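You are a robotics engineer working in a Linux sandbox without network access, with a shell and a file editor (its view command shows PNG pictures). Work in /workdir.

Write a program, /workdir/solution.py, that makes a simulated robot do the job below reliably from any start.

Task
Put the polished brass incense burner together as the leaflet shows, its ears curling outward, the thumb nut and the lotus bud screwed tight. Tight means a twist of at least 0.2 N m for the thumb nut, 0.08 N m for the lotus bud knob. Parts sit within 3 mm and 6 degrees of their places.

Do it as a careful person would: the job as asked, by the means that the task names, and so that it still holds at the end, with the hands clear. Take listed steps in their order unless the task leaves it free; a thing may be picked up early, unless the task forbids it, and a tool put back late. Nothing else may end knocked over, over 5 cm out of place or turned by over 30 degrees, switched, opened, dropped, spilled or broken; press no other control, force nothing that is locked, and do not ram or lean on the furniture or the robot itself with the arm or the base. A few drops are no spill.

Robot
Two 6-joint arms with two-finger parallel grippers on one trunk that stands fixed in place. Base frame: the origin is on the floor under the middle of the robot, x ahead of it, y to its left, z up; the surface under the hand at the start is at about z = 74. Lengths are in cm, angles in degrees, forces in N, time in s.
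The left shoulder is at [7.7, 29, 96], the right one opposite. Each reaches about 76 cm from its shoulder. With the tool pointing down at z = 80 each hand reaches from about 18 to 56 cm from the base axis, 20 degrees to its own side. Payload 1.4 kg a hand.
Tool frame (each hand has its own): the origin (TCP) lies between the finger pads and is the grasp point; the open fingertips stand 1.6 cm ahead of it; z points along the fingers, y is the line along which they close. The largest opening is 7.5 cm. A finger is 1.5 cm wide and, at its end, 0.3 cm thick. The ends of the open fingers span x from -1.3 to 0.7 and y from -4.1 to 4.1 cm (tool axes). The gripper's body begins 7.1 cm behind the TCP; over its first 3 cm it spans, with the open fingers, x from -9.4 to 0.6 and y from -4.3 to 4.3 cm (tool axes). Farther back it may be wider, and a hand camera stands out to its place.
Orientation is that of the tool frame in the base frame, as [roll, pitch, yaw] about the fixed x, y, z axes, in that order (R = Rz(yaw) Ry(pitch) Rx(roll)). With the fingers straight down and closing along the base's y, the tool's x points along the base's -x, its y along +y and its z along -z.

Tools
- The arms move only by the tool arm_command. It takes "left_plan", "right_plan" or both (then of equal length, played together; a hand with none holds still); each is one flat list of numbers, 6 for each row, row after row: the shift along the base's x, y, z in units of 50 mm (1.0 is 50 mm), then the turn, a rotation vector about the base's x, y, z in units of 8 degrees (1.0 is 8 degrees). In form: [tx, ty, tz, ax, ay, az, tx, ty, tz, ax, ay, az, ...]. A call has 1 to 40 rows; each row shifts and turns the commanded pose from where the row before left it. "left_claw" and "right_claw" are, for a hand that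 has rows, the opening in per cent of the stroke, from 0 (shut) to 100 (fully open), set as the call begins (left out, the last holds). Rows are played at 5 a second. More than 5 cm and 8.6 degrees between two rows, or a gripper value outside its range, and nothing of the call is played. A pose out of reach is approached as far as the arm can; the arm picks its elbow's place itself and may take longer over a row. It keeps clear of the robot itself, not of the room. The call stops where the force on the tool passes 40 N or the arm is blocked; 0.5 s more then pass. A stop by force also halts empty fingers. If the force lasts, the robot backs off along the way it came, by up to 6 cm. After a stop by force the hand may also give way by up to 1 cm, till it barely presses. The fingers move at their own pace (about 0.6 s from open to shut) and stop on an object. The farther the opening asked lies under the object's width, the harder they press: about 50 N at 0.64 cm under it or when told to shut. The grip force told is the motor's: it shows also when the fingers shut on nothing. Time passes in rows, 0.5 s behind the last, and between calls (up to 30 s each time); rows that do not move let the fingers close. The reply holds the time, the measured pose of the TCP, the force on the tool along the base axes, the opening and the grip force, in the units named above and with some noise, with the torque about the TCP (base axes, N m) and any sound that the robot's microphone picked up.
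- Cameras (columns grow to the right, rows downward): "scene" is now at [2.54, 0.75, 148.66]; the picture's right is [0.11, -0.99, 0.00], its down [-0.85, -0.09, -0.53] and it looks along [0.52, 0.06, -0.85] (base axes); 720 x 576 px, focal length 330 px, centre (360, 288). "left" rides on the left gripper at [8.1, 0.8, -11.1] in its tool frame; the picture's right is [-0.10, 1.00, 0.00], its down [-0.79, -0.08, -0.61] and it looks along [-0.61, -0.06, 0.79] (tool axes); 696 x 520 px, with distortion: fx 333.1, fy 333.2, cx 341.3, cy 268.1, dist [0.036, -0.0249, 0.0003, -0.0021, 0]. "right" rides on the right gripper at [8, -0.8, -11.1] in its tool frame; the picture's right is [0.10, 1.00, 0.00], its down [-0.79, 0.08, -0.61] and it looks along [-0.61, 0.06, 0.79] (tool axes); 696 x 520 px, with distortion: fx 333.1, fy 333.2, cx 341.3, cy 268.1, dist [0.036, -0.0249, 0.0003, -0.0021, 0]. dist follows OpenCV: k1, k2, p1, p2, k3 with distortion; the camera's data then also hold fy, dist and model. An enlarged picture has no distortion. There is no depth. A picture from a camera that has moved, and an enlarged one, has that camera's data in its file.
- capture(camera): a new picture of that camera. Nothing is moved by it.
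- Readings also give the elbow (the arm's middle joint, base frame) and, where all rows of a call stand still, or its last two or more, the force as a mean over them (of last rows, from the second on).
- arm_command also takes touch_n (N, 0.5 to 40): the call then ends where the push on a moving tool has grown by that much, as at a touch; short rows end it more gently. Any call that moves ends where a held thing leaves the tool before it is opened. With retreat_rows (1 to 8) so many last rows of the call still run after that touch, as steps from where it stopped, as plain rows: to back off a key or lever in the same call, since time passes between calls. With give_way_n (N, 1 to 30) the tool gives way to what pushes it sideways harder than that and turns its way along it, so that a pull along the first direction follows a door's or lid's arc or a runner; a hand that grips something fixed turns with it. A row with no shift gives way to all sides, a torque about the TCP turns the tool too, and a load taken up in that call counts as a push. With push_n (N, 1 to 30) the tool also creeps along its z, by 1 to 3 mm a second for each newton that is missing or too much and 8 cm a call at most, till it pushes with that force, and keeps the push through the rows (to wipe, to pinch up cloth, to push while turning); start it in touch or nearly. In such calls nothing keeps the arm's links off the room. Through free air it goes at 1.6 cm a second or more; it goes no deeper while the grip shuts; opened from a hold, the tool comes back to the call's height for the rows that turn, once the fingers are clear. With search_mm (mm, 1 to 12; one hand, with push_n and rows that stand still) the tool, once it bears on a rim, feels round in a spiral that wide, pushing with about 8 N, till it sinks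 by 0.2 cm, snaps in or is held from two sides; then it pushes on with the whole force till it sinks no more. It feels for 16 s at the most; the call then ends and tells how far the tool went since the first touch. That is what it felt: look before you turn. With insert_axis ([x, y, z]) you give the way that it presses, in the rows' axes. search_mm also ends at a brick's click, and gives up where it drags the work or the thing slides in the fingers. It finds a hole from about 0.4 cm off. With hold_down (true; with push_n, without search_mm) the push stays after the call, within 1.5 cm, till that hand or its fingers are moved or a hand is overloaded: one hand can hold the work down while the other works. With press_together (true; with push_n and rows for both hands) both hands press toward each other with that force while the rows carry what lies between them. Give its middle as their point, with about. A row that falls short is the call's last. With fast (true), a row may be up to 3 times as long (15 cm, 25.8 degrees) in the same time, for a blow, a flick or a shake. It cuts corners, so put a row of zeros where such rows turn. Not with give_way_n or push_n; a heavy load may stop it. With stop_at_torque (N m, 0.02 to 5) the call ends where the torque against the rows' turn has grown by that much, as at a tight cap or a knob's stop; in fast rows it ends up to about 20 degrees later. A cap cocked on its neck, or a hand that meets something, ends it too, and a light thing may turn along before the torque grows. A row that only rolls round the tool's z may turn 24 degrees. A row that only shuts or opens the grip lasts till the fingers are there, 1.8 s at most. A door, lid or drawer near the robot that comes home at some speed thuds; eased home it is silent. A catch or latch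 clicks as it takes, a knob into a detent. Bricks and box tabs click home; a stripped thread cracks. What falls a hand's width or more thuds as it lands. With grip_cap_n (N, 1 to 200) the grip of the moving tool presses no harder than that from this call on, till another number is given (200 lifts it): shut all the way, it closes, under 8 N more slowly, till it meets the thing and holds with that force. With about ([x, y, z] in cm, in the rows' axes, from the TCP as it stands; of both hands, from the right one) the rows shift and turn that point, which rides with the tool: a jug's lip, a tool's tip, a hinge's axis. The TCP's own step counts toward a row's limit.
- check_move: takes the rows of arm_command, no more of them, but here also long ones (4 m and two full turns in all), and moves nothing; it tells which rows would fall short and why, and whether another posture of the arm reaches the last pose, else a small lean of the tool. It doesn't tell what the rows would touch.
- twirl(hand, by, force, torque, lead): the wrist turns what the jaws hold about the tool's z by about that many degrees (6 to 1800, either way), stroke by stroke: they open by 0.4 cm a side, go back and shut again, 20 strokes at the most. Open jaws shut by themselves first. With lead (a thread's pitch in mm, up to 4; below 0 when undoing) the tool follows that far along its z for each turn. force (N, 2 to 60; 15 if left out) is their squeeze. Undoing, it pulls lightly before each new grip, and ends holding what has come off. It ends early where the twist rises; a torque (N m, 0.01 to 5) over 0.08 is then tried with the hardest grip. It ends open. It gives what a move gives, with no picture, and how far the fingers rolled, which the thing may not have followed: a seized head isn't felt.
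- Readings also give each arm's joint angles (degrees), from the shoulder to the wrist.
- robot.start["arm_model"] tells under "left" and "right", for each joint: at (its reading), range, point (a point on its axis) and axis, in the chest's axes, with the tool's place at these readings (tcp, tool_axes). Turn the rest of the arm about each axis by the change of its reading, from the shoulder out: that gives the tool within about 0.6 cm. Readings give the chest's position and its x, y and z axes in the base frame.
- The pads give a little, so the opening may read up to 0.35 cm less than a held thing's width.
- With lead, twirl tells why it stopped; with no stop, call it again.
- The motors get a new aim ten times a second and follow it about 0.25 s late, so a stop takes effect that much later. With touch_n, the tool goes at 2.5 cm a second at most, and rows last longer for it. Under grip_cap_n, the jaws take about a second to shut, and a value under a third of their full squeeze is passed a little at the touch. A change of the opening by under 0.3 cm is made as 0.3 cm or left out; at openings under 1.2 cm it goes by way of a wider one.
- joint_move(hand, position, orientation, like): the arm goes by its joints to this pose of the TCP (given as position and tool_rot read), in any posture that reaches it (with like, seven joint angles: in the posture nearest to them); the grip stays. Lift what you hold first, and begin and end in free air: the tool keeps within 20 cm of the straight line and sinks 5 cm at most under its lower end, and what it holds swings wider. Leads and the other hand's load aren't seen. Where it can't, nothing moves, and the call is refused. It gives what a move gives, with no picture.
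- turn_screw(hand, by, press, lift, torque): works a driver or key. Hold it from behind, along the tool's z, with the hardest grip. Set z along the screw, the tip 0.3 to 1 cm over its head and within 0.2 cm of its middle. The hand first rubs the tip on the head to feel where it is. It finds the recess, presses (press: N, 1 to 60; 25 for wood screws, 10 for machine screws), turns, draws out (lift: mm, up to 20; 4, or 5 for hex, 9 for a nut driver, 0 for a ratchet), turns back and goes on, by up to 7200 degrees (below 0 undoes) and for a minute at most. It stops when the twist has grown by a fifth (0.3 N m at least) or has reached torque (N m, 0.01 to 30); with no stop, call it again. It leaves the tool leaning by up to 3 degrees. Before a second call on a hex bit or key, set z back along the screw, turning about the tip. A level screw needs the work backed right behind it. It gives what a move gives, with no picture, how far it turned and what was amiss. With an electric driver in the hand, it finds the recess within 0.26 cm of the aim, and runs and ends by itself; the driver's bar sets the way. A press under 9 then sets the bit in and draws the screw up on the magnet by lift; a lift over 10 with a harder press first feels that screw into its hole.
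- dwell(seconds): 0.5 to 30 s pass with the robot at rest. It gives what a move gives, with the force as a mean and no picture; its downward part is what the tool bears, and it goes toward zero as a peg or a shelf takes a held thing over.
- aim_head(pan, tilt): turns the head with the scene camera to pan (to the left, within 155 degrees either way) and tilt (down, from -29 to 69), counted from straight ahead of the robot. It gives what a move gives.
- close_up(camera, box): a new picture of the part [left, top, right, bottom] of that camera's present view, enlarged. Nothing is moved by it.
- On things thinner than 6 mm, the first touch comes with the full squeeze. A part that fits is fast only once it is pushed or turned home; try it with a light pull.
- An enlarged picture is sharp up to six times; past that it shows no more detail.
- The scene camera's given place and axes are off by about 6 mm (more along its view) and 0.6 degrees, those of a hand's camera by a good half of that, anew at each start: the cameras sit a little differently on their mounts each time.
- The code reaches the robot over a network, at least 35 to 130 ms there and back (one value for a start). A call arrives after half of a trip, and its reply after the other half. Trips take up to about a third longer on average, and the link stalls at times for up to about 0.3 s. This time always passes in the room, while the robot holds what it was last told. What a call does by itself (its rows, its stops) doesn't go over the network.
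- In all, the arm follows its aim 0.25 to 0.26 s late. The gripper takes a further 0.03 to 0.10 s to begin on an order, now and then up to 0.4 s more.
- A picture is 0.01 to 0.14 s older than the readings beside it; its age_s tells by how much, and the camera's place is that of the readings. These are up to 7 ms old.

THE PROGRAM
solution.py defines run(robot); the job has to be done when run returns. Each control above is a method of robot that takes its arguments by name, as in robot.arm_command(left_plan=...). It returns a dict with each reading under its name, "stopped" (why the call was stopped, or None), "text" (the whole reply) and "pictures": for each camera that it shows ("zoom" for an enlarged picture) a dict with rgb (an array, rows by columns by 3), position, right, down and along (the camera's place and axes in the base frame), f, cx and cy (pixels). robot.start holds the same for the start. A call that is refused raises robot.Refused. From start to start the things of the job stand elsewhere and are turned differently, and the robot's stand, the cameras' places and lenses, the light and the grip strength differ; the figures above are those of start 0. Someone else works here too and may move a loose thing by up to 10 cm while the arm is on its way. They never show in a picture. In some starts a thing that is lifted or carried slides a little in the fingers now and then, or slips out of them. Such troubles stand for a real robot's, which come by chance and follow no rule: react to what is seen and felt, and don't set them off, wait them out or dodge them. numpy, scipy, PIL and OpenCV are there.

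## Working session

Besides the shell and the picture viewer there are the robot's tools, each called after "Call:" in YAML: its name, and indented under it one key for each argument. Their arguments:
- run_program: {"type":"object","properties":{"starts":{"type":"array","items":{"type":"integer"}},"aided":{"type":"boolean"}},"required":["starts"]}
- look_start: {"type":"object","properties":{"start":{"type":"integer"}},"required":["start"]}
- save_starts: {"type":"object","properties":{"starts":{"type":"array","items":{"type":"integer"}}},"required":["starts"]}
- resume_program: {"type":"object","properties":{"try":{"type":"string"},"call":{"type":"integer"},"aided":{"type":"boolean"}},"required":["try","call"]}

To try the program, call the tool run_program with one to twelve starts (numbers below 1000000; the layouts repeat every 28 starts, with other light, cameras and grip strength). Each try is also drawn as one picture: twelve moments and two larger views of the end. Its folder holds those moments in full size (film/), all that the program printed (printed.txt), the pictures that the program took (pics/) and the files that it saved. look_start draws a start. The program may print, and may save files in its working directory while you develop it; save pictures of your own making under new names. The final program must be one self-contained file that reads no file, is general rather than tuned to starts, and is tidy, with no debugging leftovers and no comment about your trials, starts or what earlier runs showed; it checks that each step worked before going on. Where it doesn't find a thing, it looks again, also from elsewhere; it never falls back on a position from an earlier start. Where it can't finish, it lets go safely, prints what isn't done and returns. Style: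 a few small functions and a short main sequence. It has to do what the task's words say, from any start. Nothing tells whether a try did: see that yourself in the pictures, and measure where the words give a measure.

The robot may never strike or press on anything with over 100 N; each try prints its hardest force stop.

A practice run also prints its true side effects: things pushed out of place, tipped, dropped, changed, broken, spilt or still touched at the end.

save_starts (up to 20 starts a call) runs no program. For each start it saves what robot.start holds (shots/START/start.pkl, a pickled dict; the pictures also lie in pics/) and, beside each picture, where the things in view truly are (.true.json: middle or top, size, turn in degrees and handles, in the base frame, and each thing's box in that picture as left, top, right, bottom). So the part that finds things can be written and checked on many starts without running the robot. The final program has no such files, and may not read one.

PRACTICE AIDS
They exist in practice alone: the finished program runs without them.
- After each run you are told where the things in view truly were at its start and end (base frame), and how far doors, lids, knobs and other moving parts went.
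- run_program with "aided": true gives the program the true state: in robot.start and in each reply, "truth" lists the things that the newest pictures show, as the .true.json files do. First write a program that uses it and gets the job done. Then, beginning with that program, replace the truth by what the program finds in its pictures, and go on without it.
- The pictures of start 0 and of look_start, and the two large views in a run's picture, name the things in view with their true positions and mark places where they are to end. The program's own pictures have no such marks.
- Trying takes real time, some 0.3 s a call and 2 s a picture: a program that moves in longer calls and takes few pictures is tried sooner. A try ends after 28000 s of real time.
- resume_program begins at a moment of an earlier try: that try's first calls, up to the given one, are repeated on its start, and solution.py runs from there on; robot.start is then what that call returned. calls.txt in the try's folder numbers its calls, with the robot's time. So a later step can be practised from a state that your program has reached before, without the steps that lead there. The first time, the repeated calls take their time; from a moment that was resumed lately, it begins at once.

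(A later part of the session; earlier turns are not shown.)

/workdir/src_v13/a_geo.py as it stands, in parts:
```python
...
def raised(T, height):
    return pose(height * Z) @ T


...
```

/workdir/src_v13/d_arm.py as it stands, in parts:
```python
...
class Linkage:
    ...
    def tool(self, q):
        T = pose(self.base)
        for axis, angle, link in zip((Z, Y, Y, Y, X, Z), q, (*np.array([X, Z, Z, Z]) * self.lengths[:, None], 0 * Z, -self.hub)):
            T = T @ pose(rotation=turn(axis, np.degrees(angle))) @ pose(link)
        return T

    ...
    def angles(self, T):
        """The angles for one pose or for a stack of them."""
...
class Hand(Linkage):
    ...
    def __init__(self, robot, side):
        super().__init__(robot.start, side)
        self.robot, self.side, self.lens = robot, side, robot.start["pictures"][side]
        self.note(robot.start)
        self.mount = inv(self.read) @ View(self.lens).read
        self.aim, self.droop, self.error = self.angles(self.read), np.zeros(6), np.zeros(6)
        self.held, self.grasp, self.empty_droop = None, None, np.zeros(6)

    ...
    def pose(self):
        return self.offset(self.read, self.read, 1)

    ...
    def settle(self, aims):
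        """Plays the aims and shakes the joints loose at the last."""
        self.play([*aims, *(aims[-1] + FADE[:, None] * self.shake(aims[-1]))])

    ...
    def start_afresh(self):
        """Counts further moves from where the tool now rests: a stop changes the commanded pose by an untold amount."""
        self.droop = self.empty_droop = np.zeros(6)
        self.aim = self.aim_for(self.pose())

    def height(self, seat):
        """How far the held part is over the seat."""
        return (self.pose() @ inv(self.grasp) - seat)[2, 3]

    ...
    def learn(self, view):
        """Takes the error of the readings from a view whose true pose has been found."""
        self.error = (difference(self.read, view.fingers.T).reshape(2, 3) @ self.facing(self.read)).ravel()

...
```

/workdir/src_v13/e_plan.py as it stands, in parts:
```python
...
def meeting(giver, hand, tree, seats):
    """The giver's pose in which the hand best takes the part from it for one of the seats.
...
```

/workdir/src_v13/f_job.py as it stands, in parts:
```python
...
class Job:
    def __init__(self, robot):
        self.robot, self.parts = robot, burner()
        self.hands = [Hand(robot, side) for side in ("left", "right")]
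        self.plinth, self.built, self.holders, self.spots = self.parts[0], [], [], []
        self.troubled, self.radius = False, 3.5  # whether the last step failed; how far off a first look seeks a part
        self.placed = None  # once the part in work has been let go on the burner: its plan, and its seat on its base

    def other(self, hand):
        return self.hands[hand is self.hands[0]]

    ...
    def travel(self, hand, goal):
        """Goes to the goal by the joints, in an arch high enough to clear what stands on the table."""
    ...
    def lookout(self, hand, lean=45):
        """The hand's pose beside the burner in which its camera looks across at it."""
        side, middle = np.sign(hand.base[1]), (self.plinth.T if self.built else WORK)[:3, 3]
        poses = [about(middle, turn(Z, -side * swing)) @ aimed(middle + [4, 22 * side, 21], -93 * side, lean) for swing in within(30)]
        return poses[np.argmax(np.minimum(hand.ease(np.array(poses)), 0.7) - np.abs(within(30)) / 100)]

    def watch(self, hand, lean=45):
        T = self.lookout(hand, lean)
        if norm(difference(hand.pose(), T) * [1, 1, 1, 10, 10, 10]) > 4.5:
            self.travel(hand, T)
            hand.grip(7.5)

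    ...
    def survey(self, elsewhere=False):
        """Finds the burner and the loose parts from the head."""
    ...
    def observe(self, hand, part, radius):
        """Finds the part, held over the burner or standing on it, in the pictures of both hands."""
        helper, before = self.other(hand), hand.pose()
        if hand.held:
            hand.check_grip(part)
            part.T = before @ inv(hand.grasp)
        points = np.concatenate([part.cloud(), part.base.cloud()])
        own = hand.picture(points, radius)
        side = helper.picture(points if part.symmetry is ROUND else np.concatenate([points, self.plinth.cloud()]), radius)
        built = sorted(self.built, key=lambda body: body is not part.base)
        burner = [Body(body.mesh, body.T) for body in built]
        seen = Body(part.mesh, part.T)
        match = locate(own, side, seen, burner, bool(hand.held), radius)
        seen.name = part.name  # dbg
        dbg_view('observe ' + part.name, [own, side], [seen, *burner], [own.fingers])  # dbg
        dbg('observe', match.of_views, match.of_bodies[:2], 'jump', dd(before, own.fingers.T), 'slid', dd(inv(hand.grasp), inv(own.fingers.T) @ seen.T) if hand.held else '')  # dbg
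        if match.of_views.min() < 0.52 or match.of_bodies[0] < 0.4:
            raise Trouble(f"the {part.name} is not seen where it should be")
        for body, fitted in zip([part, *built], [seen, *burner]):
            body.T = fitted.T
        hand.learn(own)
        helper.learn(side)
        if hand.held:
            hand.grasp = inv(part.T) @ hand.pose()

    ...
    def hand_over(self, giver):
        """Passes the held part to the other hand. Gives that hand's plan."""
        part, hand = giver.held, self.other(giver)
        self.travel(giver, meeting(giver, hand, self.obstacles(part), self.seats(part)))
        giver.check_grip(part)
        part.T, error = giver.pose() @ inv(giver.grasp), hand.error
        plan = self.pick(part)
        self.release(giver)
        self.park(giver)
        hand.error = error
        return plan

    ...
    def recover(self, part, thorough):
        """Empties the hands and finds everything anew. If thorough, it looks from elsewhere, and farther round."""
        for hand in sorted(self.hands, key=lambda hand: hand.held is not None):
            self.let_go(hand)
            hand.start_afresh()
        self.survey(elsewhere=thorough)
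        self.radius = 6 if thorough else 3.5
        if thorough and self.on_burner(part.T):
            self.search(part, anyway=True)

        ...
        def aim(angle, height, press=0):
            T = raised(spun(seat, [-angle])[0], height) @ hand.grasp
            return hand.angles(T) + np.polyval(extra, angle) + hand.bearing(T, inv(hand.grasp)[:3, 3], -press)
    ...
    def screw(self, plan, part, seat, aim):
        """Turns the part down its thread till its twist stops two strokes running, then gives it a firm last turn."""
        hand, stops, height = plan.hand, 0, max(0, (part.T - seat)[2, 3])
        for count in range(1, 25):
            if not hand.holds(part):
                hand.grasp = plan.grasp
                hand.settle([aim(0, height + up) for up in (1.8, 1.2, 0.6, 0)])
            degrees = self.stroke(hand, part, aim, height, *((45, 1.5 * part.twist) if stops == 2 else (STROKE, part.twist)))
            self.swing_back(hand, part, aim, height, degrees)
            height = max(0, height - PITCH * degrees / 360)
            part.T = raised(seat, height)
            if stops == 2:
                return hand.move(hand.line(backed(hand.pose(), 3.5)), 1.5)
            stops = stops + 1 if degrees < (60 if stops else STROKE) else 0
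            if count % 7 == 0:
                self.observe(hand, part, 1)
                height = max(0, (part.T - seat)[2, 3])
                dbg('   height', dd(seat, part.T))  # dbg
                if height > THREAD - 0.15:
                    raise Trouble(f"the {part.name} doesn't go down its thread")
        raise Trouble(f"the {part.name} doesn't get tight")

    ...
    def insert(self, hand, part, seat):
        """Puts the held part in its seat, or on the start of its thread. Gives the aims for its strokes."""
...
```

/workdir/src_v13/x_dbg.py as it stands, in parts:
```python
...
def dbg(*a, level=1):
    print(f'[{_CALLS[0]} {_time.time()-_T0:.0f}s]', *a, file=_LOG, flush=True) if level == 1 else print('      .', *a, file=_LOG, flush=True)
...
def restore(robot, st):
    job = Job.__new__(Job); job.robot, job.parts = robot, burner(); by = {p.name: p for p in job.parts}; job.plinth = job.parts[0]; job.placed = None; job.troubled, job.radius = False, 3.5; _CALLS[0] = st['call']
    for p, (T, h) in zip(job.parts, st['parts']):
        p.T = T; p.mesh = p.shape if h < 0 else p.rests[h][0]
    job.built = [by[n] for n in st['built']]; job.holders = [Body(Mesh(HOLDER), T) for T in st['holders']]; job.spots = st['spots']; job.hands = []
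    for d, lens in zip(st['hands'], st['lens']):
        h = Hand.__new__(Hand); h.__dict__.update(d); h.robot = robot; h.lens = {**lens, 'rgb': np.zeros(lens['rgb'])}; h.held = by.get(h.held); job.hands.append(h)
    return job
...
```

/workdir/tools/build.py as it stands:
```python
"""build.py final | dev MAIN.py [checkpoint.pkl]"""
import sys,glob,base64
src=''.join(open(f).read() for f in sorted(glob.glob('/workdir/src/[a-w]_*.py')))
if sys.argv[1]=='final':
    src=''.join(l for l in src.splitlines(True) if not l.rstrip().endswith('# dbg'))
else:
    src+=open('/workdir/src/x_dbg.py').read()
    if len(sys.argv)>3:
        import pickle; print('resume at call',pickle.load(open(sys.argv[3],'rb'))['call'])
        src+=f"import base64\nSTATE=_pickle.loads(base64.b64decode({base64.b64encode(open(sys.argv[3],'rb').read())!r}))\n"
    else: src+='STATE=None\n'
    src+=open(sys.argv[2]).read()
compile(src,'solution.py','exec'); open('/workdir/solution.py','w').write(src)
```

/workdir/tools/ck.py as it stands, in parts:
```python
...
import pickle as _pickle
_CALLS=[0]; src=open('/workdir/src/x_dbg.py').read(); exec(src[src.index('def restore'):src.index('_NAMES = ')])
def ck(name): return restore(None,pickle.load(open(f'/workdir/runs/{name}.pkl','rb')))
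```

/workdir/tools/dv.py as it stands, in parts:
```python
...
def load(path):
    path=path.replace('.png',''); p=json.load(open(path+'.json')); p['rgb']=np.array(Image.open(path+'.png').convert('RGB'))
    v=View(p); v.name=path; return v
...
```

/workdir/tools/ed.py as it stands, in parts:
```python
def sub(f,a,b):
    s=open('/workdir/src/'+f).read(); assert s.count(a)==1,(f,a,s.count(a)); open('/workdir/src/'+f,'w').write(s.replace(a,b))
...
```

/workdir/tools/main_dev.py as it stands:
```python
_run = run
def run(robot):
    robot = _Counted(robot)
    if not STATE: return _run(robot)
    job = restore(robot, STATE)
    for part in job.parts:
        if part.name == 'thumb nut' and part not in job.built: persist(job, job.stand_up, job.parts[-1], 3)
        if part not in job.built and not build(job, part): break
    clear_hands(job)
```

```bash
cd /workdir; python3 - <<'E'
import sys; sys.path.insert(0,'tools')
from ed import *
f='f_job.py'
sub(f,'''        self.placed = None  # once''','''        self.side_errors = {}  # each hand's error of readings when it last looked across at the burner
        self.placed = None  # once''')
sub(f,'''    def watch(self, hand, lean=45):
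        T = self.lookout(hand, lean)
''','''    def watch(self, hand, lean=45):
        hand.error = self.side_errors.get(hand, hand.error)
        T = self.lookout(hand, lean)
''')
sub(f,'''        helper.learn(side)
''','''        helper.learn(side)
        self.side_errors[helper] = helper.error
''')
sub(f,'''                hand.settle([aim(0, height + up) for up in (1.8, 1.2, 0.6, 0)])
''','''                hand.settle([aim(0, height + up) for up in (1.8, 1.2, 0.6, 0)])
                dbg('   drift', (hand.pose() - raised(seat, height) @ hand.grasp)[:3, 3])  # dbg
                hand.note_drift(raised(seat, height) @ hand.grasp)
''')
sub('d_arm.py','''    def height(self, seat):''','''    def note_drift(self, T):
        """Counts half of what the tool misses T by as a drift of the commanded pose, which the next move takes back."""
        self.aim = self.angles(pose(np.clip((self.pose() - T)[:3, 3] / 2, -0.2, 0.2)) @ self.tool(self.aim))

    def height(self, seat):''')
sub('x_dbg.py',"job.placed = None;","job.placed = None; job.side_errors = {};")
E
ls runs/056_start90/*.jpg | xargs -n1 basename | sed -n 59,72p | tr '\n' ' '; python3 tools/mont.py v/m.jpg 3 0.8 runs/056_start90/d0{59,60,61,62,63}_look*.jpg runs/056_start90/d068_look*.jpg
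```

```text
d059_look_second_ear.jpg d060_look_second_ear.jpg d061_look_second_ear.jpg d062_look_second_ear.jpg d063_look_second_ear.jpg d064_look_second_ear.jpg d065_survey.jpg d066_look_second_ear.jpg d067_look_second_ear.jpg d068_look_second_ear.jpg d069_look_second_ear.jpg d070_look_second_ear.jpg d071_observe_second_ear.jpg d072_observe_second_ear.jpg 
```

View /workdir/v/m.jpg

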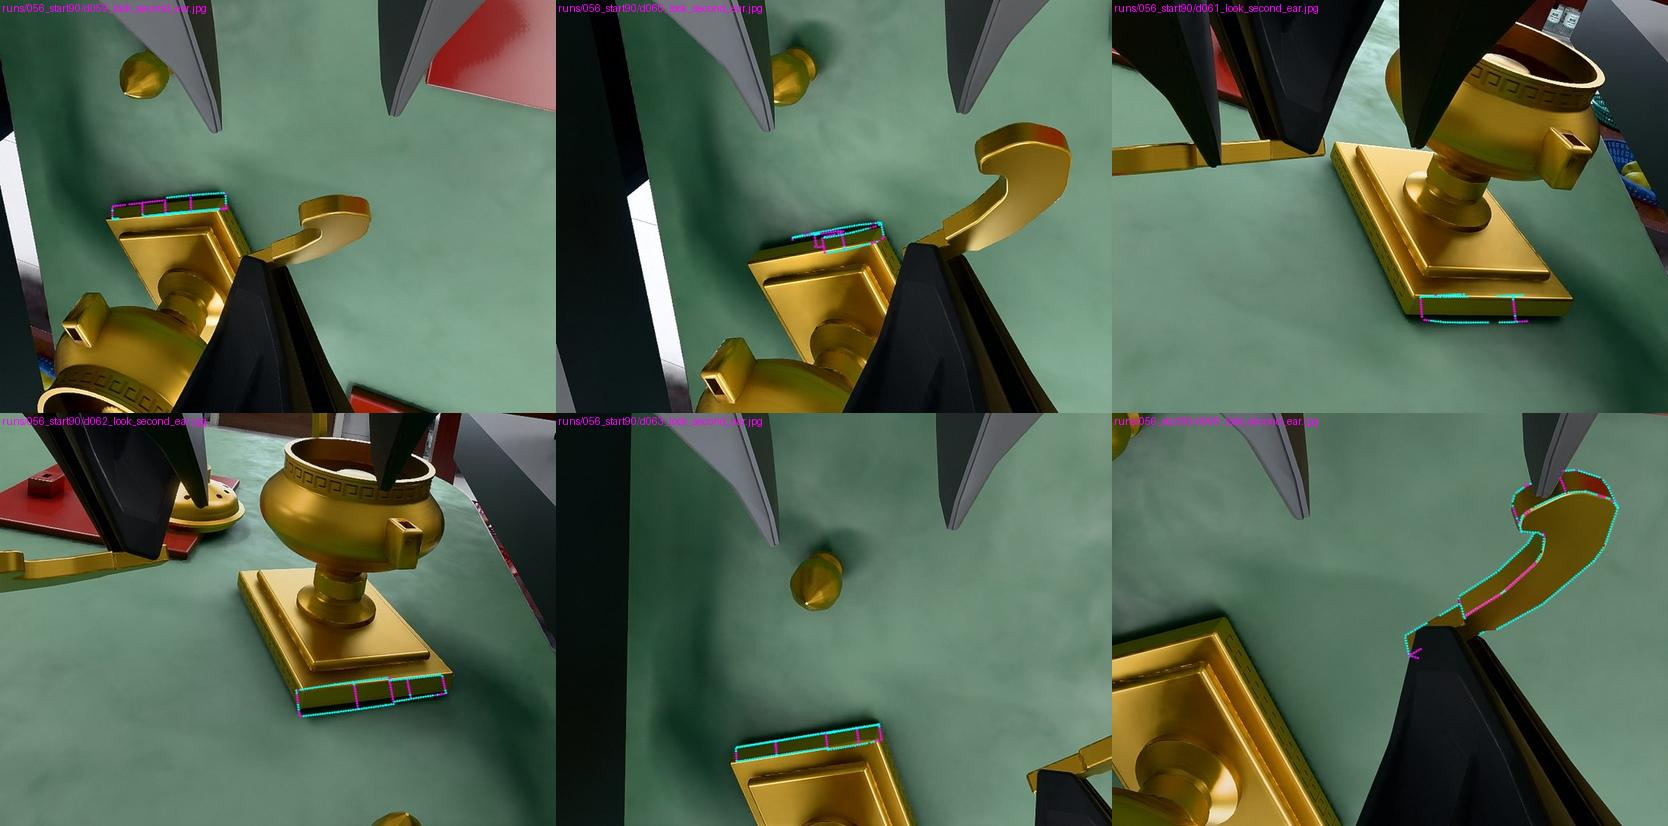

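```bash
cd /workdir; python3 - <<'E'
import pickle,glob,numpy as np
from scipy.spatial.transform import Rotation as Rot
np.set_printoptions(precision=1,suppress=True,linewidth=200)
import collections
S=collections.defaultdict(list)
for f in glob.glob('runs/05[016]_start*/d*_[ol]*.pkl'):
    d=pickle.load(open(f,'rb'))
    for k,v in enumerate(d['views']):
        if v[5] is None: continue
        T,read,F=v[0],v[1],v[5][0]
        Fr=read@np.linalg.inv(T)@F
        tag=f.split('/')[-1][5:-4].replace('first_','').replace('second_','')+('_side' if k else '')
        S[tag].append((np.linalg.norm(F[:3,3]-Fr[:3,3]),np.degrees(Rot.from_matrix(T[:3,:3]@read[:3,:3].T).magnitude())))
for k in sorted(S):
    a=np.array(S[k]); print(k.ljust(26),len(a),'pos',np.percentile(a[:,0],[50,90,99]),'rot',np.percentile(a[:,1],[50,90,99]))
E
```

```text
look_bowl                  103 pos [1.  1.7 3.5] rot [ 3.2  5.6 10.6]
look_ear                   156 pos [1.5 2.6 9.5] rot [ 3.6  6.  15. ]
look_lid                   69 pos [1.2 1.9 2.9] rot [ 5.2 10.4 11.7]
look_lotus_bud             222 pos [1.2 2.  3.7] rot [3.8 5.5 6.6]
look_plinth                88 pos [1.2 2.3 4.8] rot [3.3 4.5 6.1]
look_stem                  69 pos [1.1 1.7 3.7] rot [3.3 7.8 9.6]
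look_thumb_nut             104 pos [1.4 2.1 2.7] rot [3.2 4.5 7.5]
observe_bowl               141 pos [1.3 2.2 3. ] rot [3.1 5.5 7.9]
observe_bowl_side          141 pos [1.2 2.3 2.6] rot [3.6 4.6 7.1]
observe_ear                273 pos [1.2 2.  3. ] rot [3.6 5.3 7. ]
observe_ear_side           273 pos [1.1 1.8 3.4] rot [3.5 5.5 7. ]
observe_lid                129 pos [1.1 1.8 2.6] rot [ 3.9  6.3 12.7]
observe_lid_side           129 pos [1.1 1.8 2.5] rot [3.6 5.7 6.8]
observe_lotus_bud          259 pos [1.3 2.  2.4] rot [4.  5.7 6.6]
observe_lotus_bud_side     259 pos [1.  1.7 2.4] rot [3.3 5.3 6.6]
observe_stem               136 pos [1.1 2.  2.7] rot [3.4 4.9 6.4]
observe_stem_side          136 pos [1.1 1.6 3.4] rot [3.4 4.7 6.8]
observe_thumb_nut          295 pos [1.4 2.  2.4] rot [3.7 6.1 7.2]
observe_thumb_nut_side     295 pos [1.1 1.7 2.2] rot [3.4 5.3 7.1]
```

```bash
cd /workdir; python3 - <<'E'
import sys; sys.path.insert(0,'tools')
from ed import *
f='f_job.py'
sub(f,'''        self.side_errors = {}  # each hand's error of readings when it last looked across at the burner
''','')
sub(f,'''        hand.error = self.side_errors.get(hand, hand.error)
''','''        hand.error = hand.sure_error
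''')
sub(f,'''        self.side_errors[helper] = helper.error
''','''        hand.sure_error, helper.sure_error = hand.error, helper.error
''')
sub(f,'''        part, hand = giver.held, self.other(giver)
        self.travel(giver, meeting(''','''        part, hand = giver.held, self.other(giver)
        giver.error, hand.error = giver.sure_error, hand.sure_error
        self.travel(giver, meeting(''')
sub(f,'''        part.T, error = giver.pose() @ inv(giver.grasp), hand.error
''','''        part.T = giver.pose() @ inv(giver.grasp)
''')
sub(f,'''        hand.error = error
''','''        hand.error = hand.sure_error
''')
sub(f,'''            hand.start_afresh()
        self.survey(''','''            hand.error = hand.sure_error
            hand.start_afresh()
        self.survey(''')
sub('d_arm.py','''        self.aim, self.droop, self.error = self.angles(self.read), np.zeros(6), np.zeros(6)
''','''        self.aim, self.droop = self.angles(self.read), np.zeros(6)
        self.error = self.sure_error = np.zeros(6)  # of the readings: as last seen, and as both hands last saw it at the burner
''')
sub('x_dbg.py',"job.side_errors = {};","")
sub('x_dbg.py',"h.robot = robot;","h.robot = robot; h.sure_error = d.get('sure_error', h.error);")
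E
diff -r src src_v13 | grep -v '^[0-9-]' | cut -c1-170 | head -60; cat src/e_plan.py
```

```text
diff -r src/d_arm.py src_v13/d_arm.py
<         self.aim, self.droop = self.angles(self.read), np.zeros(6)
<         self.error = self.sure_error = np.zeros(6)  # of the readings: as last seen, and as both hands last saw it at the burner
>         self.aim, self.droop, self.error = self.angles(self.read), np.zeros(6), np.zeros(6)
< 
<     def note_drift(self, T):
<         """Counts half of what the tool misses T by as a drift of the commanded pose, which the next move takes back."""
<         self.aim = self.angles(pose(np.clip((self.pose() - T)[:3, 3] / 2, -0.2, 0.2)) @ self.tool(self.aim))
diff -r src/f_job.py src_v13/f_job.py
<         hand.error = hand.sure_error
<         hand.sure_error, helper.sure_error = hand.error, helper.error
<         giver.error, hand.error = giver.sure_error, hand.sure_error
<         part.T = giver.pose() @ inv(giver.grasp)
>         part.T, error = giver.pose() @ inv(giver.grasp), hand.error
<         hand.error = hand.sure_error
>         hand.error = error
<             hand.error = hand.sure_error
<                 dbg('   drift', (hand.pose() - raised(seat, height) @ hand.grasp)[:3, 3])  # dbg
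<                 hand.note_drift(raised(seat, height) @ hand.grasp)
diff -r src/x_dbg.py src_v13/x_dbg.py
<     job = Job.__new__(Job); job.robot, job.parts = robot, burner(); by = {p.name: p for p in job.parts}; job.plinth = job.parts[0]; job.placed = None;  job.troubled, jo
>     job = Job.__new__(Job); job.robot, job.parts = robot, burner(); by = {p.name: p for p in job.parts}; job.plinth = job.parts[0]; job.placed = None; job.troubled, job
<         h = Hand.__new__(Hand); h.__dict__.update(d); h.robot = robot; h.sure_error = d.get('sure_error', h.error); h.lens = {**lens, 'rgb': np.zeros(lens['rgb'])}; h.h
>         h = Hand.__new__(Hand); h.__dict__.update(d); h.robot = robot; h.lens = {**lens, 'rgb': np.zeros(lens['rgb'])}; h.held = by.get(h.held); job.hands.append(h)


# Planning grasps

STROKE = 190  # degrees that a part is screwed at one grip
PITCH, THREAD = 0.1, 0.7  # of both threads: a turn, and how high a part sits on its stud before it takes
ASIDE = 6  # how far to one side a hand looks from, if it would see only the edge of a thing
MEETINGS = [(x, y, TABLE) for x in (32, 37, 42, 47) for y in (-5, 0, 5, 10, 15)]  # where a part may pass from hand to hand
Plan = namedtuple("Plan", "merit effort regrips hand start take grasp use goal")


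def aimed(place, yaw, lean=0):
    """The tool pointing down at a place, leaning forward along the yaw."""
    return pose(place, turn(Z, yaw) @ turn(Y, -lean) @ DOWN)


def opening(part, use=SEAT):
    """How wide the fingers come down round the part."""
    return part.width + part.proud + {SEAT: 2.2, OFFER: 0.5, CARRY: 1.6}[use]


def outward(hand, poses, grasps):
    """How far the wrist is to its own side of the part, at each pose (rows) and by each grasp (columns)."""
    return np.sign(hand.base[1]) * poses[:, 1, :3] @ (grasps[:, :3, :3] @ hand.hub + grasps[:, :3, 3]).T


def handiness(hand, part, poses, grasps, back, up, slack=0, tree=None):
    """How easily the hand holds the part at each pose (rows) by each grasp (columns), and draws back or goes up from there
    by so much. 1 is ample, below 0 it can't. The fingers may reach below the part by the slack. With a tree of obstacles,
    their rough distance from the gripper counts too."""
    foot = (poses[:, 2, :3] @ part.mesh.cloud.T + poses[:, 2, 3:]).min(1) - slack
    if part.flat:
        foot = np.minimum(foot - 0.3, TABLE + 2)
    corners = np.concatenate(fingers(opening(part))).reshape(-1, 3) * [1.08, 1, 1]  # with room for the heels to dip
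    lowest = np.array([(poses[:, 2, :3] @ apply(grasp, corners).T).min(1) + poses[:, 2, 3] for grasp in grasps])
    merit = np.where(poses[:, 2, :3] @ grasps[:, :3, 2].T > 0, -1, np.minimum(1.2, 4 * (lowest - foot).T))
    for away in (lambda T: T, lambda T: backed(T, back), lambda T: raised(T, up))[:2 + (up > 0)]:
        for i, j in np.array_split(np.argwhere(merit > 0).T, 1 + merit.size // 300000, axis=1):
            tools = away(poses[i] @ grasps[j])
            merit[i, j] = np.minimum(merit[i, j], hand.ease(tools))
            for *centre, radius in BULK * (tree is not None):
                merit[i, j] = np.minimum(merit[i, j], tree.query(tools[:, :3] @ [*centre, 1], distance_upper_bound=9)[0] - radius)
    return merit


def seat_handiness(hand, part, seats):
    """The same at the seats. There the wrist keeps to its own side, away from the other hand, and a part that is
    screwed is held from straight above, at the start of a stroke."""
    merit = np.minimum(handiness(hand, part, seats, part.grasps, 3, part.entry + 2), (outward(hand, seats, part.grasps) + 8) / 3)
    merit[:, part.uses != SEAT] = -1
    if part.twist:
        roll = hand.joints(seats[:, None] @ part.grasps)[..., 5]
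        merit[(part.grasps[:, 2, 2] > -0.999) | (np.abs(np.degrees(roll) + STROKE / 2) > 8)] = -1
    return merit


def roomiest(hand, tree, points, tools, merit, effort, ample):
    """Of the tool poses, the best in merit less effort, once the clearance there and on the way in counts too.
    Gives (merit, effort, index)."""
    best = (-1, 9, 0)
    for i in np.argsort(effort - merit):
        if merit[i] > max(0, best[0] - best[1] + effort[i]):
            room = min(hand.clearance(tree, points, backed(tools[i], back)) - margin for back, margin in ((0, 0.3), (5.5, 1.2)))
            best = max(best, (min(merit[i], room / ample), effort[i], i), key=lambda b: b[0] - b[1])
    return best


def best_grasp(hand, part, tree, goals, worth, regrips):
    """The hand's best plan to take the part to one of the goals, given their worth for each grasp."""
    starts = np.array(spun(part.T, part.symmetry))
    skew = norm(part.takes[:, :3, 1] - part.grasps[:, :3, 1], axis=1)
    plain = np.where((part.uses == SEAT) | (part.mesh is part.shape), 1.2 / (1 + 4 * skew), -1)
    first = np.minimum(handiness(hand, part, starts, part.takes, 5.5 + part.proud, 0), plain)
    wide, narrow = {use: hand.cloud(opening(part, use)) for use in set(part.uses)}, hand.cloud(part.width + 0.8)
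    points, ample = (wide[SEAT], 2.3) if regrips else (narrow[narrow[:, 2] < -0.5], 0.6)
    best, bound = Plan(-1, 0, regrips, hand, *[None] * 5), np.minimum(first.max(0), worth.max(0))
    leaning = 0.2 * (np.where(part.uses == SEAT, part.grasps[:, 2, 2], part.takes[:, :3, 2] @ part.T[2, :3]) + 1)
    way = 0.008 * (regrips > 0) * norm(goals[:, :3, 3] - part.middle(), axis=1)
    for j in np.argsort(leaning - bound)[:300]:
        if bound[j] > max(0, best.merit - best.effort + leaning[j]):
            picks, ends = starts @ part.takes[j], goals @ part.grasps[j]
            a = roomiest(hand, tree, wide[part.uses[j]], picks, first[:, j], hand.effort(picks), 1.0)
            b = roomiest(hand, tree, points, ends, worth[:, j], way + 0.05 * np.abs(hand.joints(ends)[:, 4:]).sum(1), ample)
            if part.uses[j] == OFFER and not regrips:
                b = worth[:, j].max(), 0.3, 0
            plan = Plan(min(a[0], b[0]), a[1] + b[1] + leaning[j], regrips, hand, starts[a[2]], part.takes[j], part.grasps[j],
                        part.uses[j], goals[b[2]])
            if plan.merit > 0 and (best.grasp is None or plan.merit - plan.effort > best.merit - best.effort):
                best = plan
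    return best


def edge_on(plan, part):
    """Whether the fingers close on the faces of a flat part, of which their camera then sees only the edge."""
    return part.flat and abs(plan.take[1, 1]) > 0.8


def vantage(plan, part, tree):
    """The tool's pose for the look before the take."""
    hand, T = plan.hand, backed(plan.start @ plan.take, 5.5 + part.proud)
    poses = [T @ pose(side * ASIDE * edge_on(plan, part) * Y) for side in (-1, 1)]
    return max(poses, key=lambda T: min(hand.ease(T), hand.clearance(tree, hand.cloud(hand.gap), T) / 2))


def settled(part, T):
    """The pose that the part comes to rest in when it is let go on the table at T."""
    rests = [R for mesh, rotation, _ in part.rests if mesh is part.shape for R in resting(mesh, rotation, range(0, 360, 5))]
    rest = min(rests, key=lambda R: norm((R - T)[:3, :3]) + 0.7 * apply(R, part.shape.cloud)[:, 2].max())
    return pose([*apply(T, part.shape.middle)[:2], TABLE]) @ rest


def spread(poses, part, tree, spots):
    """The poses, which are given round the origin, moved to each spot of the table that has room for the part."""
    moved = [pose(spot) @ np.array(poses) for spot in spots if tree.query(spot)[0] > 5 + part.shape.size / 2]
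    return np.reshape(moved, (-1, *np.shape(poses)[1:]))


def lay_downs(part, rotations, tree, spots):
    """Poses on bare table in which the part can be set down, turned in one of those ways, and the poses it then rests in."""
    poses = [T for rotation in rotations for T in resting(part.shape, rotation, range(0, 360, 20))]
    pairs = np.reshape([(T, raised(settled(part, T), -TABLE)) for T in poses], (-1, 2, 4, 4))
    return spread(pairs, part, tree, spots).swapaxes(0, 1)


def nearest_lay_down(hand, tree, spots):
    """The nearest pose on bare table in which the hand can set down what it holds, if need be just as it holds it."""
    part = hand.held
    for rotations, slack in product((part.lays, [(hand.pose() @ inv(hand.grasp))[:3, :3]]), (0, 1)):
        places = raised(lay_downs(part, rotations, tree, spots)[0], slack)
        merit, tools = handiness(hand, part, places, hand.grasp[None], 5.5, 0, slack)[:, 0], places @ hand.grasp
        merit, _, best = roomiest(hand, tree, hand.cloud(opening(part)), tools, merit, hand.effort(tools), 2.3)
        if merit > 0.2:
            return raised(places[best], -slack)
    raise Trouble(f"there is no room to set the {part.name} down")


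def taking_worth(giver, hand, seats):
    """What each grasp (columns) is worth to the hand for each seat (rows), while the giver holds the part.
    The hand has to keep clear of the giver, and its camera has to see the part's face."""
    part = giver.held
    gripper = cKDTree(apply(giver.grasp, Mesh(*fingers(giver.gap), *PALM.stacks).cloud))
    worth, points = seat_handiness(hand, part, seats), hand.cloud(opening(part))
    for j in np.flatnonzero(part.uses == SEAT):
        worth[:, j] = np.minimum(worth[:, j], gripper.query(apply(part.takes[j], points))[0].min() - 1.5)
    return np.minimum(worth, 0.2 + np.abs((backed(part.takes, 5.5) @ hand.mount)[:, 1, 3]) / 7)


def facing_worth(hand, poses, takes):
    """Above 0 where the hand comes from its own side to take the part, so that the two arms stay apart."""
    return outward(hand, poses, takes) / 6


def meeting(giver, hand, tree, seats):
    """The giver's pose in which the hand best takes the part from it for one of the seats.
    If there is none, grasps like the giver's are no longer offered."""
    part, side, worth = giver.held, np.sign(giver.base[1]), taking_worth(giver, hand, seats).max(0)
    tools = spread([T for height, yaw, lean in product((13, 19), (45, 70, 95, 120), (25, 45, 65, 85))
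                    for T in spun(aimed(height * Z, -side * yaw, lean), range(0, 360, 20))], part, tree, MEETINGS)
    holds, poses = np.argsort(-worth)[:30], tools @ inv(giver.grasp)
    takes = part.takes[holds]
    taking = np.minimum(handiness(hand, part, poses, takes, 5.5, 0, tree=tree), facing_worth(hand, poses, takes))
    merit = np.min([np.minimum(taking, worth[holds]).max(1), giver.ease(tools), giver.ease(backed(tools, 5.5))], axis=0)
    effort = giver.effort(tools) / 3 + np.abs(tools[:, 1:3, 3] - [0, TABLE]).sum(1) / 100
    merit, _, best = roomiest(giver, tree, giver.cloud(giver.gap), tools, merit, effort, 2.3)
    dbg('meeting', round(float(merit), 2), np.round(np.max(worth), 2), merit > 0 and (tools[best][:3, 3], np.degrees(giver.joints(tools[best])).round()))  # dbg
    if merit < 0.2:
        part.uses[norm(part.grasps - giver.grasp, axis=(1, 2)) < 0.5] = CARRY
        raise Trouble(f"there is no room to hand the {part.name} over as it is held")
    return tools[best]


def evened(part):
    """The part's pose, made level or plumb if it is a small thing on the table that seems nearly so: its tilt hardly shows."""
    axis = part.T[:3, 1 if part.flat else 2]
    tilt = (np.degrees(np.arccos(np.clip(axis[2], -1, 1))) + 45) % 90 - 45
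    rests = (part.flat or part.small) and abs(tilt) < 13 and part.middle()[2] < TABLE + 3.3
    return about(part.middle(), turn(np.cross(axis, Z), tilt * rests)) @ part.T


def settable(part, poses):
    """Whether the part can go to its seat from each of the poses: a slot's direction shows only from above."""
    return (poses[..., 2, 2] > 0.8) | (part.symmetry is not BOTH)


def best_plan(part, hands, free, tree, seats, spots, most):
    """The next grasp for one of the free hands. It takes the part to a seat or to the other hand or, where that is too awkward,
    to a place on the table from which it gets there with the fewest new grips; with no more than most, if it can."""
    worth = {hand: seat_handiness(hand, part, seats) for hand in hands}
    worth = {hand: np.where(part.uses == OFFER, min(0.7, worth[other].max()), worth[hand]) for hand, other in (hands, hands[::-1])}
    plans = [best_grasp(hand, part, tree, seats, worth[hand] * settable(part, part.T), 0) for hand in free]
    places, rests = lay_downs(part, part.lays, tree, spots)
    if max(plan.merit for plan in plans) < 0.45 and len(places):
        holds = {hand: handiness(hand, part, places, part.grasps, 5.5, 0, 0.5 * part.flat) for hand in hands}
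        takes = {hand: handiness(hand, part, rests, part.takes, 5.5, 0, tree=tree) for hand in hands}
        for regrips in (1, 2, 3):
            value = np.max([np.minimum(takes[hand], worth[hand].max(0)).max(1) for hand in hands], axis=0)
            value *= settable(part, rests) | (regrips > 1)
            worth = {hand: np.minimum(holds[hand], value[:, None]) for hand in hands}
            plans += [best_grasp(hand, part, tree, places, worth[hand], regrips) for hand in free]
            if max(plan.merit for plan in plans) > 0.6:
                break
    dbg('plans', [round(float(p.merit), 2) for p in plans], level=2)  # dbg
    return max(plans, key=lambda p: (p.grasp is not None, min(p.merit, 0.7) - (p.regrips + (p.regrips > most)) / 4 - 0.3 * p.effort))
```

```bash
cd /workdir; cp -r src src_v14; python3 tools/build.py dev tools/main_dev.py
```

```text
(no output)
```

Call:
run_program:
  starts: [118,124,100,117,122,110,105,103]

```text
start 118: the program ran to its end; ended at 1799 s after 577 calls; force stops 0; side effects: none; picture: runs/059_start118/film.png
truly, at the start (base frame, cm): brass plinth middle [51.2, 2.9, 79.0], turned -80.0 degrees; burner stem middle [42.1, 22.7, 76.8], turned -162.0 degrees; burner bowl middle [61.4, 28.6, 78.1], turned 1.0 degrees; burner ear middle [57.2, -20.1, 78.3], turned 90.0 degrees; burner ear middle [57.2, -29.9, 78.3], turned -90.0 degrees; pierced burner lid middle [43.0, -22.7, 77.6], turned -87.0 degrees; thumb nut middle [50.5, -32.5, 76.3], turned -90.0 degrees; lotus bud knob middle [46.0, -35.0, 76.1], turned 168.0 degrees; long red lacquer board middle [52.2, 23.7, 74.4], turned -88.0 degrees; square red lacquer board middle [51.0, -25.0, 75.3], turned -90.0 degrees
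truly, at the end (base frame, cm): brass plinth middle [28.1, -6.3, 79.0], turned -63.0 degrees; burner stem middle [28.1, -6.3, 78.2], turned 117.0 degrees; burner bowl middle [28.1, -6.3, 83.5], turned -64.0 degrees; burner ear middle [24.5, 1.0, 86.6], turned 116.0 degrees; burner ear middle [31.7, -13.7, 86.6], turned -64.0 degrees; pierced burner lid middle [28.1, -6.4, 88.9], turned -94.0 degrees; thumb nut middle [28.1, -6.3, 84.1], turned 80.0 degrees; lotus bud knob middle [28.1, -6.4, 92.9], turned 132.0 degrees; square red lacquer board middle [51.3, -24.9, 75.3], turned -88.0 degrees; long red lacquer board middle [52.2, 23.7, 74.4], turned -88.0 degrees
Trying again: the first ear is not in the fingers.
The incense burner is put together.

start 124: the program ran to its end; ended at 1725 s after 568 calls; force stops 0; side effects: none; picture: runs/059_start124/film.png
truly, at the start (base frame, cm): brass plinth middle [51.3, 17.4, 79.0], turned -89.0 degrees; burner stem middle [38.6, 38.7, 76.5], turned -109.0 degrees; burner bowl middle [55.4, 40.8, 78.1], turned -85.0 degrees; burner ear middle [57.3, -4.7, 78.3], turned 88.0 degrees; burner ear middle [57.0, -14.5, 78.3], turned -92.0 degrees; pierced burner lid middle [48.6, -4.1, 77.6], turned -109.0 degrees; thumb nut middle [49.8, -13.6, 76.3], turned -163.0 degrees; lotus bud knob middle [42.0, -16.5, 76.1], turned -1.0 degrees; long red lacquer board middle [52.0, 37.5, 74.4], turned -90.0 degrees; square red lacquer board middle [51.0, -9.4, 75.3], turned -92.0 degrees
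truly, at the end (base frame, cm): brass plinth middle [28.8, -7.2, 79.0], turned -65.0 degrees; burner stem middle [28.8, -7.2, 78.2], turned 115.0 degrees; burner bowl middle [28.8, -7.1, 83.5], turned -66.0 degrees; burner ear middle [25.4, 0.4, 86.6], turned 114.0 degrees; burner ear middle [32.2, -14.5, 86.6], turned -66.0 degrees; pierced burner lid middle [28.7, -7.2, 88.9], turned -143.0 degrees; thumb nut middle [28.8, -7.2, 84.1], turned 19.0 degrees; lotus bud knob middle [28.7, -7.2, 92.9], turned 61.0 degrees; long red lacquer board middle [52.0, 37.5, 74.4], turned -90.0 degrees
Trying again: the left arm was stopped in row 8 (left hand): the held thing left the tool; the commanded pose is now the measured one.
The incense burner is put together.

start 100: the program ran to its end; ended at 1471 s after 514 calls; force stops 0; side effects: none; picture: runs/059_start100/film.png
truly, at the start (base frame, cm): brass plinth middle [51.2, 16.1, 79.0], turned -90.0 degrees; burner stem middle [35.6, 49.9, 76.0], turned -164.0 degrees; burner bowl middle [54.5, 45.7, 78.1], turned -71.0 degrees; burner ear middle [57.6, 0.0, 78.3], turned 90.0 degrees; burner ear middle [57.6, -9.9, 78.3], turned -90.0 degrees; pierced burner lid middle [43.2, -1.0, 77.6], turned 102.0 degrees; thumb nut middle [54.1, -12.2, 76.3], turned 3.0 degrees; lotus bud knob middle [44.6, -12.5, 76.8], turned -90.0 degrees; long red lacquer board middle [53.1, 41.5, 74.4], turned -89.0 degrees; square red lacquer board middle [51.4, -5.0, 75.3], turned -90.0 degrees
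truly, at the end (base frame, cm): brass plinth middle [28.1, -7.8, 79.0], turned -64.0 degrees; burner stem middle [28.1, -7.8, 78.2], turned 113.0 degrees; burner bowl middle [28.1, -7.8, 83.5], turned -65.0 degrees; burner ear middle [24.6, -0.4, 86.6], turned 115.0 degrees; burner ear middle [31.5, -15.2, 86.6], turned -65.0 degrees; pierced burner lid middle [28.1, -7.8, 88.9], turned 10.0 degrees; thumb nut middle [28.1, -7.8, 84.1], turned 66.0 degrees; lotus bud knob middle [28.1, -7.8, 92.9], turned -113.0 degrees; long red lacquer board middle [53.1, 41.5, 74.4], turned -89.0 degrees
Trying again: the left arm was stopped in row 9 (left hand): the held thing left the tool; the commanded pose is now the measured one.
The incense burner is put together.

start 117: the program ran to its end; ended at 1725 s after 556 calls; force stops 0; side effects: none; picture: runs/059_start117/film.png
truly, at the start (base frame, cm): brass plinth middle [52.0, 7.9, 79.0], turned -77.0 degrees; burner stem middle [36.8, 36.2, 76.0], turned 172.0 degrees; burner bowl middle [56.2, 30.2, 78.1], turned -93.0 degrees; burner ear middle [57.3, -10.7, 78.3], turned 87.0 degrees; burner ear middle [56.8, -20.6, 78.3], turned -93.0 degrees; pierced burner lid middle [42.6, -9.1, 77.6], turned -126.0 degrees; thumb nut middle [52.9, -20.1, 76.3], turned 123.0 degrees; lotus bud knob middle [45.0, -20.5, 76.1], turned 33.0 degrees; long red lacquer board middle [52.2, 30.5, 74.4], turned -93.0 degrees; square red lacquer board middle [50.8, -15.3, 75.3], turned -93.0 degrees
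truly, at the end (base frame, cm): brass plinth middle [26.9, -6.3, 79.0], turned -64.0 degrees; burner stem middle [26.9, -6.3, 78.2], turned 116.0 degrees; burner bowl middle [26.9, -6.3, 83.5], turned -65.0 degrees; burner ear middle [23.5, 1.1, 86.6], turned 115.0 degrees; burner ear middle [30.4, -13.7, 86.6], turned -65.0 degrees; pierced burner lid middle [26.9, -6.3, 88.9], turned 162.0 degrees; thumb nut middle [26.9, -6.3, 84.1], turned -131.0 degrees; lotus bud knob middle [26.9, -6.3, 92.9], turned -35.0 degrees; long red lacquer board middle [52.2, 30.5, 74.4], turned -93.0 degrees
Trying again: the lotus bud is not where it was.
The incense burner is put together.

start 122: the program ran to its end; ended at 1434 s after 507 calls; force stops 0; side effects: none; picture: runs/059_start122/film.png
truly, at the start (base frame, cm): brass plinth middle [53.6, 13.4, 79.0], turned -94.0 degrees; burner stem middle [41.0, 37.1, 76.8], turned 158.0 degrees; burner bowl middle [56.5, 36.3, 78.1], turned -96.0 degrees; burner ear middle [57.2, -5.1, 78.3], turned 90.0 degrees; burner ear middle [57.2, -14.9, 78.3], turned -90.0 degrees; pierced burner lid middle [40.3, -5.7, 77.6], turned 174.0 degrees; thumb nut middle [52.4, -20.0, 76.3], turned -96.0 degrees; lotus bud knob middle [44.9, -20.4, 76.1], turned 176.0 degrees; long red lacquer board middle [49.9, 37.3, 74.4], turned -90.0 degrees; square red lacquer board middle [51.0, -10.0, 75.3], turned -90.0 degrees
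truly, at the end (base frame, cm): brass plinth middle [27.5, -8.2, 79.0], turned -64.0 degrees; burner stem middle [27.5, -8.1, 78.2], turned 115.0 degrees; burner bowl middle [27.5, -8.2, 83.5], turned 115.0 degrees; burner ear middle [24.0, -0.8, 86.6], turned 115.0 degrees; burner ear middle [31.0, -15.6, 86.6], turned -65.0 degrees; pierced burner lid middle [27.4, -8.3, 88.9], turned -179.0 degrees; thumb nut middle [27.5, -8.2, 84.1], turned 87.0 degrees; lotus bud knob middle [27.4, -8.3, 92.9], turned -69.0 degrees; long red lacquer board middle [49.9, 37.4, 74.4], turned -90.0 degrees
Trying again: the left arm was stopped in row 34 (left hand): the arm was blocked; the commanded pose is now the measured one.
The incense burner is put together.

start 110: the program ran to its end; ended at 2012 s after 633 calls; force stops 0; side effects: none; picture: runs/059_start110/film.png
truly, at the start (base frame, cm): brass plinth middle [50.6, 7.4, 79.0], turned -90.0 degrees; burner stem middle [40.8, 31.0, 76.8], turned -132.0 degrees; burner bowl middle [56.0, 34.0, 78.1], turned 94.0 degrees; burner ear middle [57.2, -10.1, 78.3], turned 90.0 degrees; burner ear middle [57.2, -19.9, 78.3], turned -90.0 degrees; pierced burner lid middle [43.1, -11.1, 77.6], turned -165.0 degrees; thumb nut middle [45.0, -24.6, 76.3], turned 176.0 degrees; lotus bud knob middle [52.8, -9.5, 76.1], turned -155.0 degrees; long red lacquer board middle [51.9, 32.6, 74.4], turned -91.0 degrees
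truly, at the end (base frame, cm): brass plinth middle [28.3, -8.1, 79.0], turned -65.0 degrees; burner stem middle [28.2, -8.1, 78.2], turned 116.0 degrees; burner bowl middle [28.3, -8.1, 83.5], turned -66.0 degrees; burner ear middle [24.9, -0.6, 86.6], turned 114.0 degrees; burner ear middle [31.7, -15.5, 86.6], turned -66.0 degrees; pierced burner lid middle [28.4, -8.2, 88.9], turned 76.0 degrees; thumb nut middle [28.3, -8.1, 84.1], turned -80.0 degrees; lotus bud knob middle [28.4, -8.2, 92.9], turned -109.0 degrees; long red lacquer board middle [51.9, 32.6, 74.4], turned -91.0 degrees
Trying again: the left arm was stopped in row 7 (left hand): the held thing left the tool; the commanded pose is now the measured one.
Trying again: the bowl is not where it was.
Trying again: the right arm falls short of where it should go.
The incense burner is put together.

start 105: the program ran to its end; ended at 1640 s after 542 calls; force stops 0; side effects: none; picture: runs/059_start105/film.png
truly, at the start (base frame, cm): brass plinth middle [51.0, 5.3, 79.0], turned -83.0 degrees; burner stem middle [41.3, 36.9, 76.6], turned 127.0 degrees; burner bowl middle [57.6, 33.3, 78.1], turned -90.0 degrees; burner ear middle [57.2, -10.1, 78.3], turned 90.0 degrees; burner ear middle [57.2, -19.9, 78.3], turned -90.0 degrees; pierced burner lid middle [47.0, -11.0, 77.6], turned -90.0 degrees; thumb nut middle [50.5, -22.5, 76.3], turned -90.0 degrees; lotus bud knob middle [39.1, -23.9, 75.3], turned -170.0 degrees; long red lacquer board middle [53.6, 33.3, 74.4], turned -90.0 degrees; square red lacquer board middle [51.0, -15.0, 75.3], turned -90.0 degrees; incense burner leaflet middle [77.5, 14.5, 87.3], turned -91.0 degrees
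truly, at the end (base frame, cm): brass plinth middle [29.2, -7.7, 79.0], turned -64.0 degrees; burner stem middle [29.2, -7.7, 78.2], turned 117.0 degrees; burner bowl middle [29.2, -7.8, 83.5], turned 115.0 degrees; burner ear middle [25.8, -0.3, 86.6], turned 115.0 degrees; burner ear middle [32.6, -15.2, 86.6], turned -65.0 degrees; pierced burner lid middle [29.2, -7.7, 88.9], turned 147.0 degrees; thumb nut middle [29.2, -7.7, 84.1], turned -79.0 degrees; lotus bud knob middle [29.2, -7.7, 92.9], turned 114.0 degrees; long red lacquer board middle [53.6, 33.3, 74.4], turned -90.0 degrees
Trying again: the plinth is not where it was.
The incense burner is put together.

start 103: the program ran to its end; ended at 1412 s after 489 calls; force stops 0; side effects: none; picture: runs/059_start103/film.png
truly, at the start (base frame, cm): brass plinth middle [50.3, 7.6, 79.0], turned -91.0 degrees; burner stem middle [43.8, 30.6, 76.8], turned -91.0 degrees; burner bowl middle [58.7, 42.6, 78.1], turned 69.0 degrees; burner ear middle [57.2, -10.1, 78.3], turned 90.0 degrees; burner ear middle [57.2, -19.9, 78.3], turned -90.0 degrees; pierced burner lid middle [47.0, -11.0, 77.6], turned -90.0 degrees; thumb nut middle [47.2, -19.8, 76.3], turned -43.0 degrees; lotus bud knob middle [41.9, -19.8, 76.1], turned -86.0 degrees; long red lacquer board middle [51.0, 33.5, 74.4], turned -91.0 degrees; square red lacquer board middle [51.0, -15.0, 75.3], turned -90.0 degrees; incense burner leaflet middle [77.4, 9.7, 87.3], turned -93.0 degrees
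truly, at the end (base frame, cm): brass plinth middle [28.3, -8.3, 79.0], turned -64.0 degrees; burner stem middle [28.3, -8.4, 78.2], turned -64.0 degrees; burner bowl middle [28.3, -8.3, 83.5], turned -63.0 degrees; burner ear middle [24.6, -1.0, 86.6], turned 117.0 degrees; burner ear middle [32.0, -15.6, 86.6], turned -63.0 degrees; pierced burner lid middle [28.4, -8.4, 88.9], turned -178.0 degrees; thumb nut middle [28.3, -8.3, 84.1], turned 42.0 degrees; lotus bud knob middle [28.4, -8.4, 92.9], turned 19.0 degrees; long red lacquer board middle [51.0, 33.4, 74.4], turned -91.0 degrees
The incense burner is put together.
```

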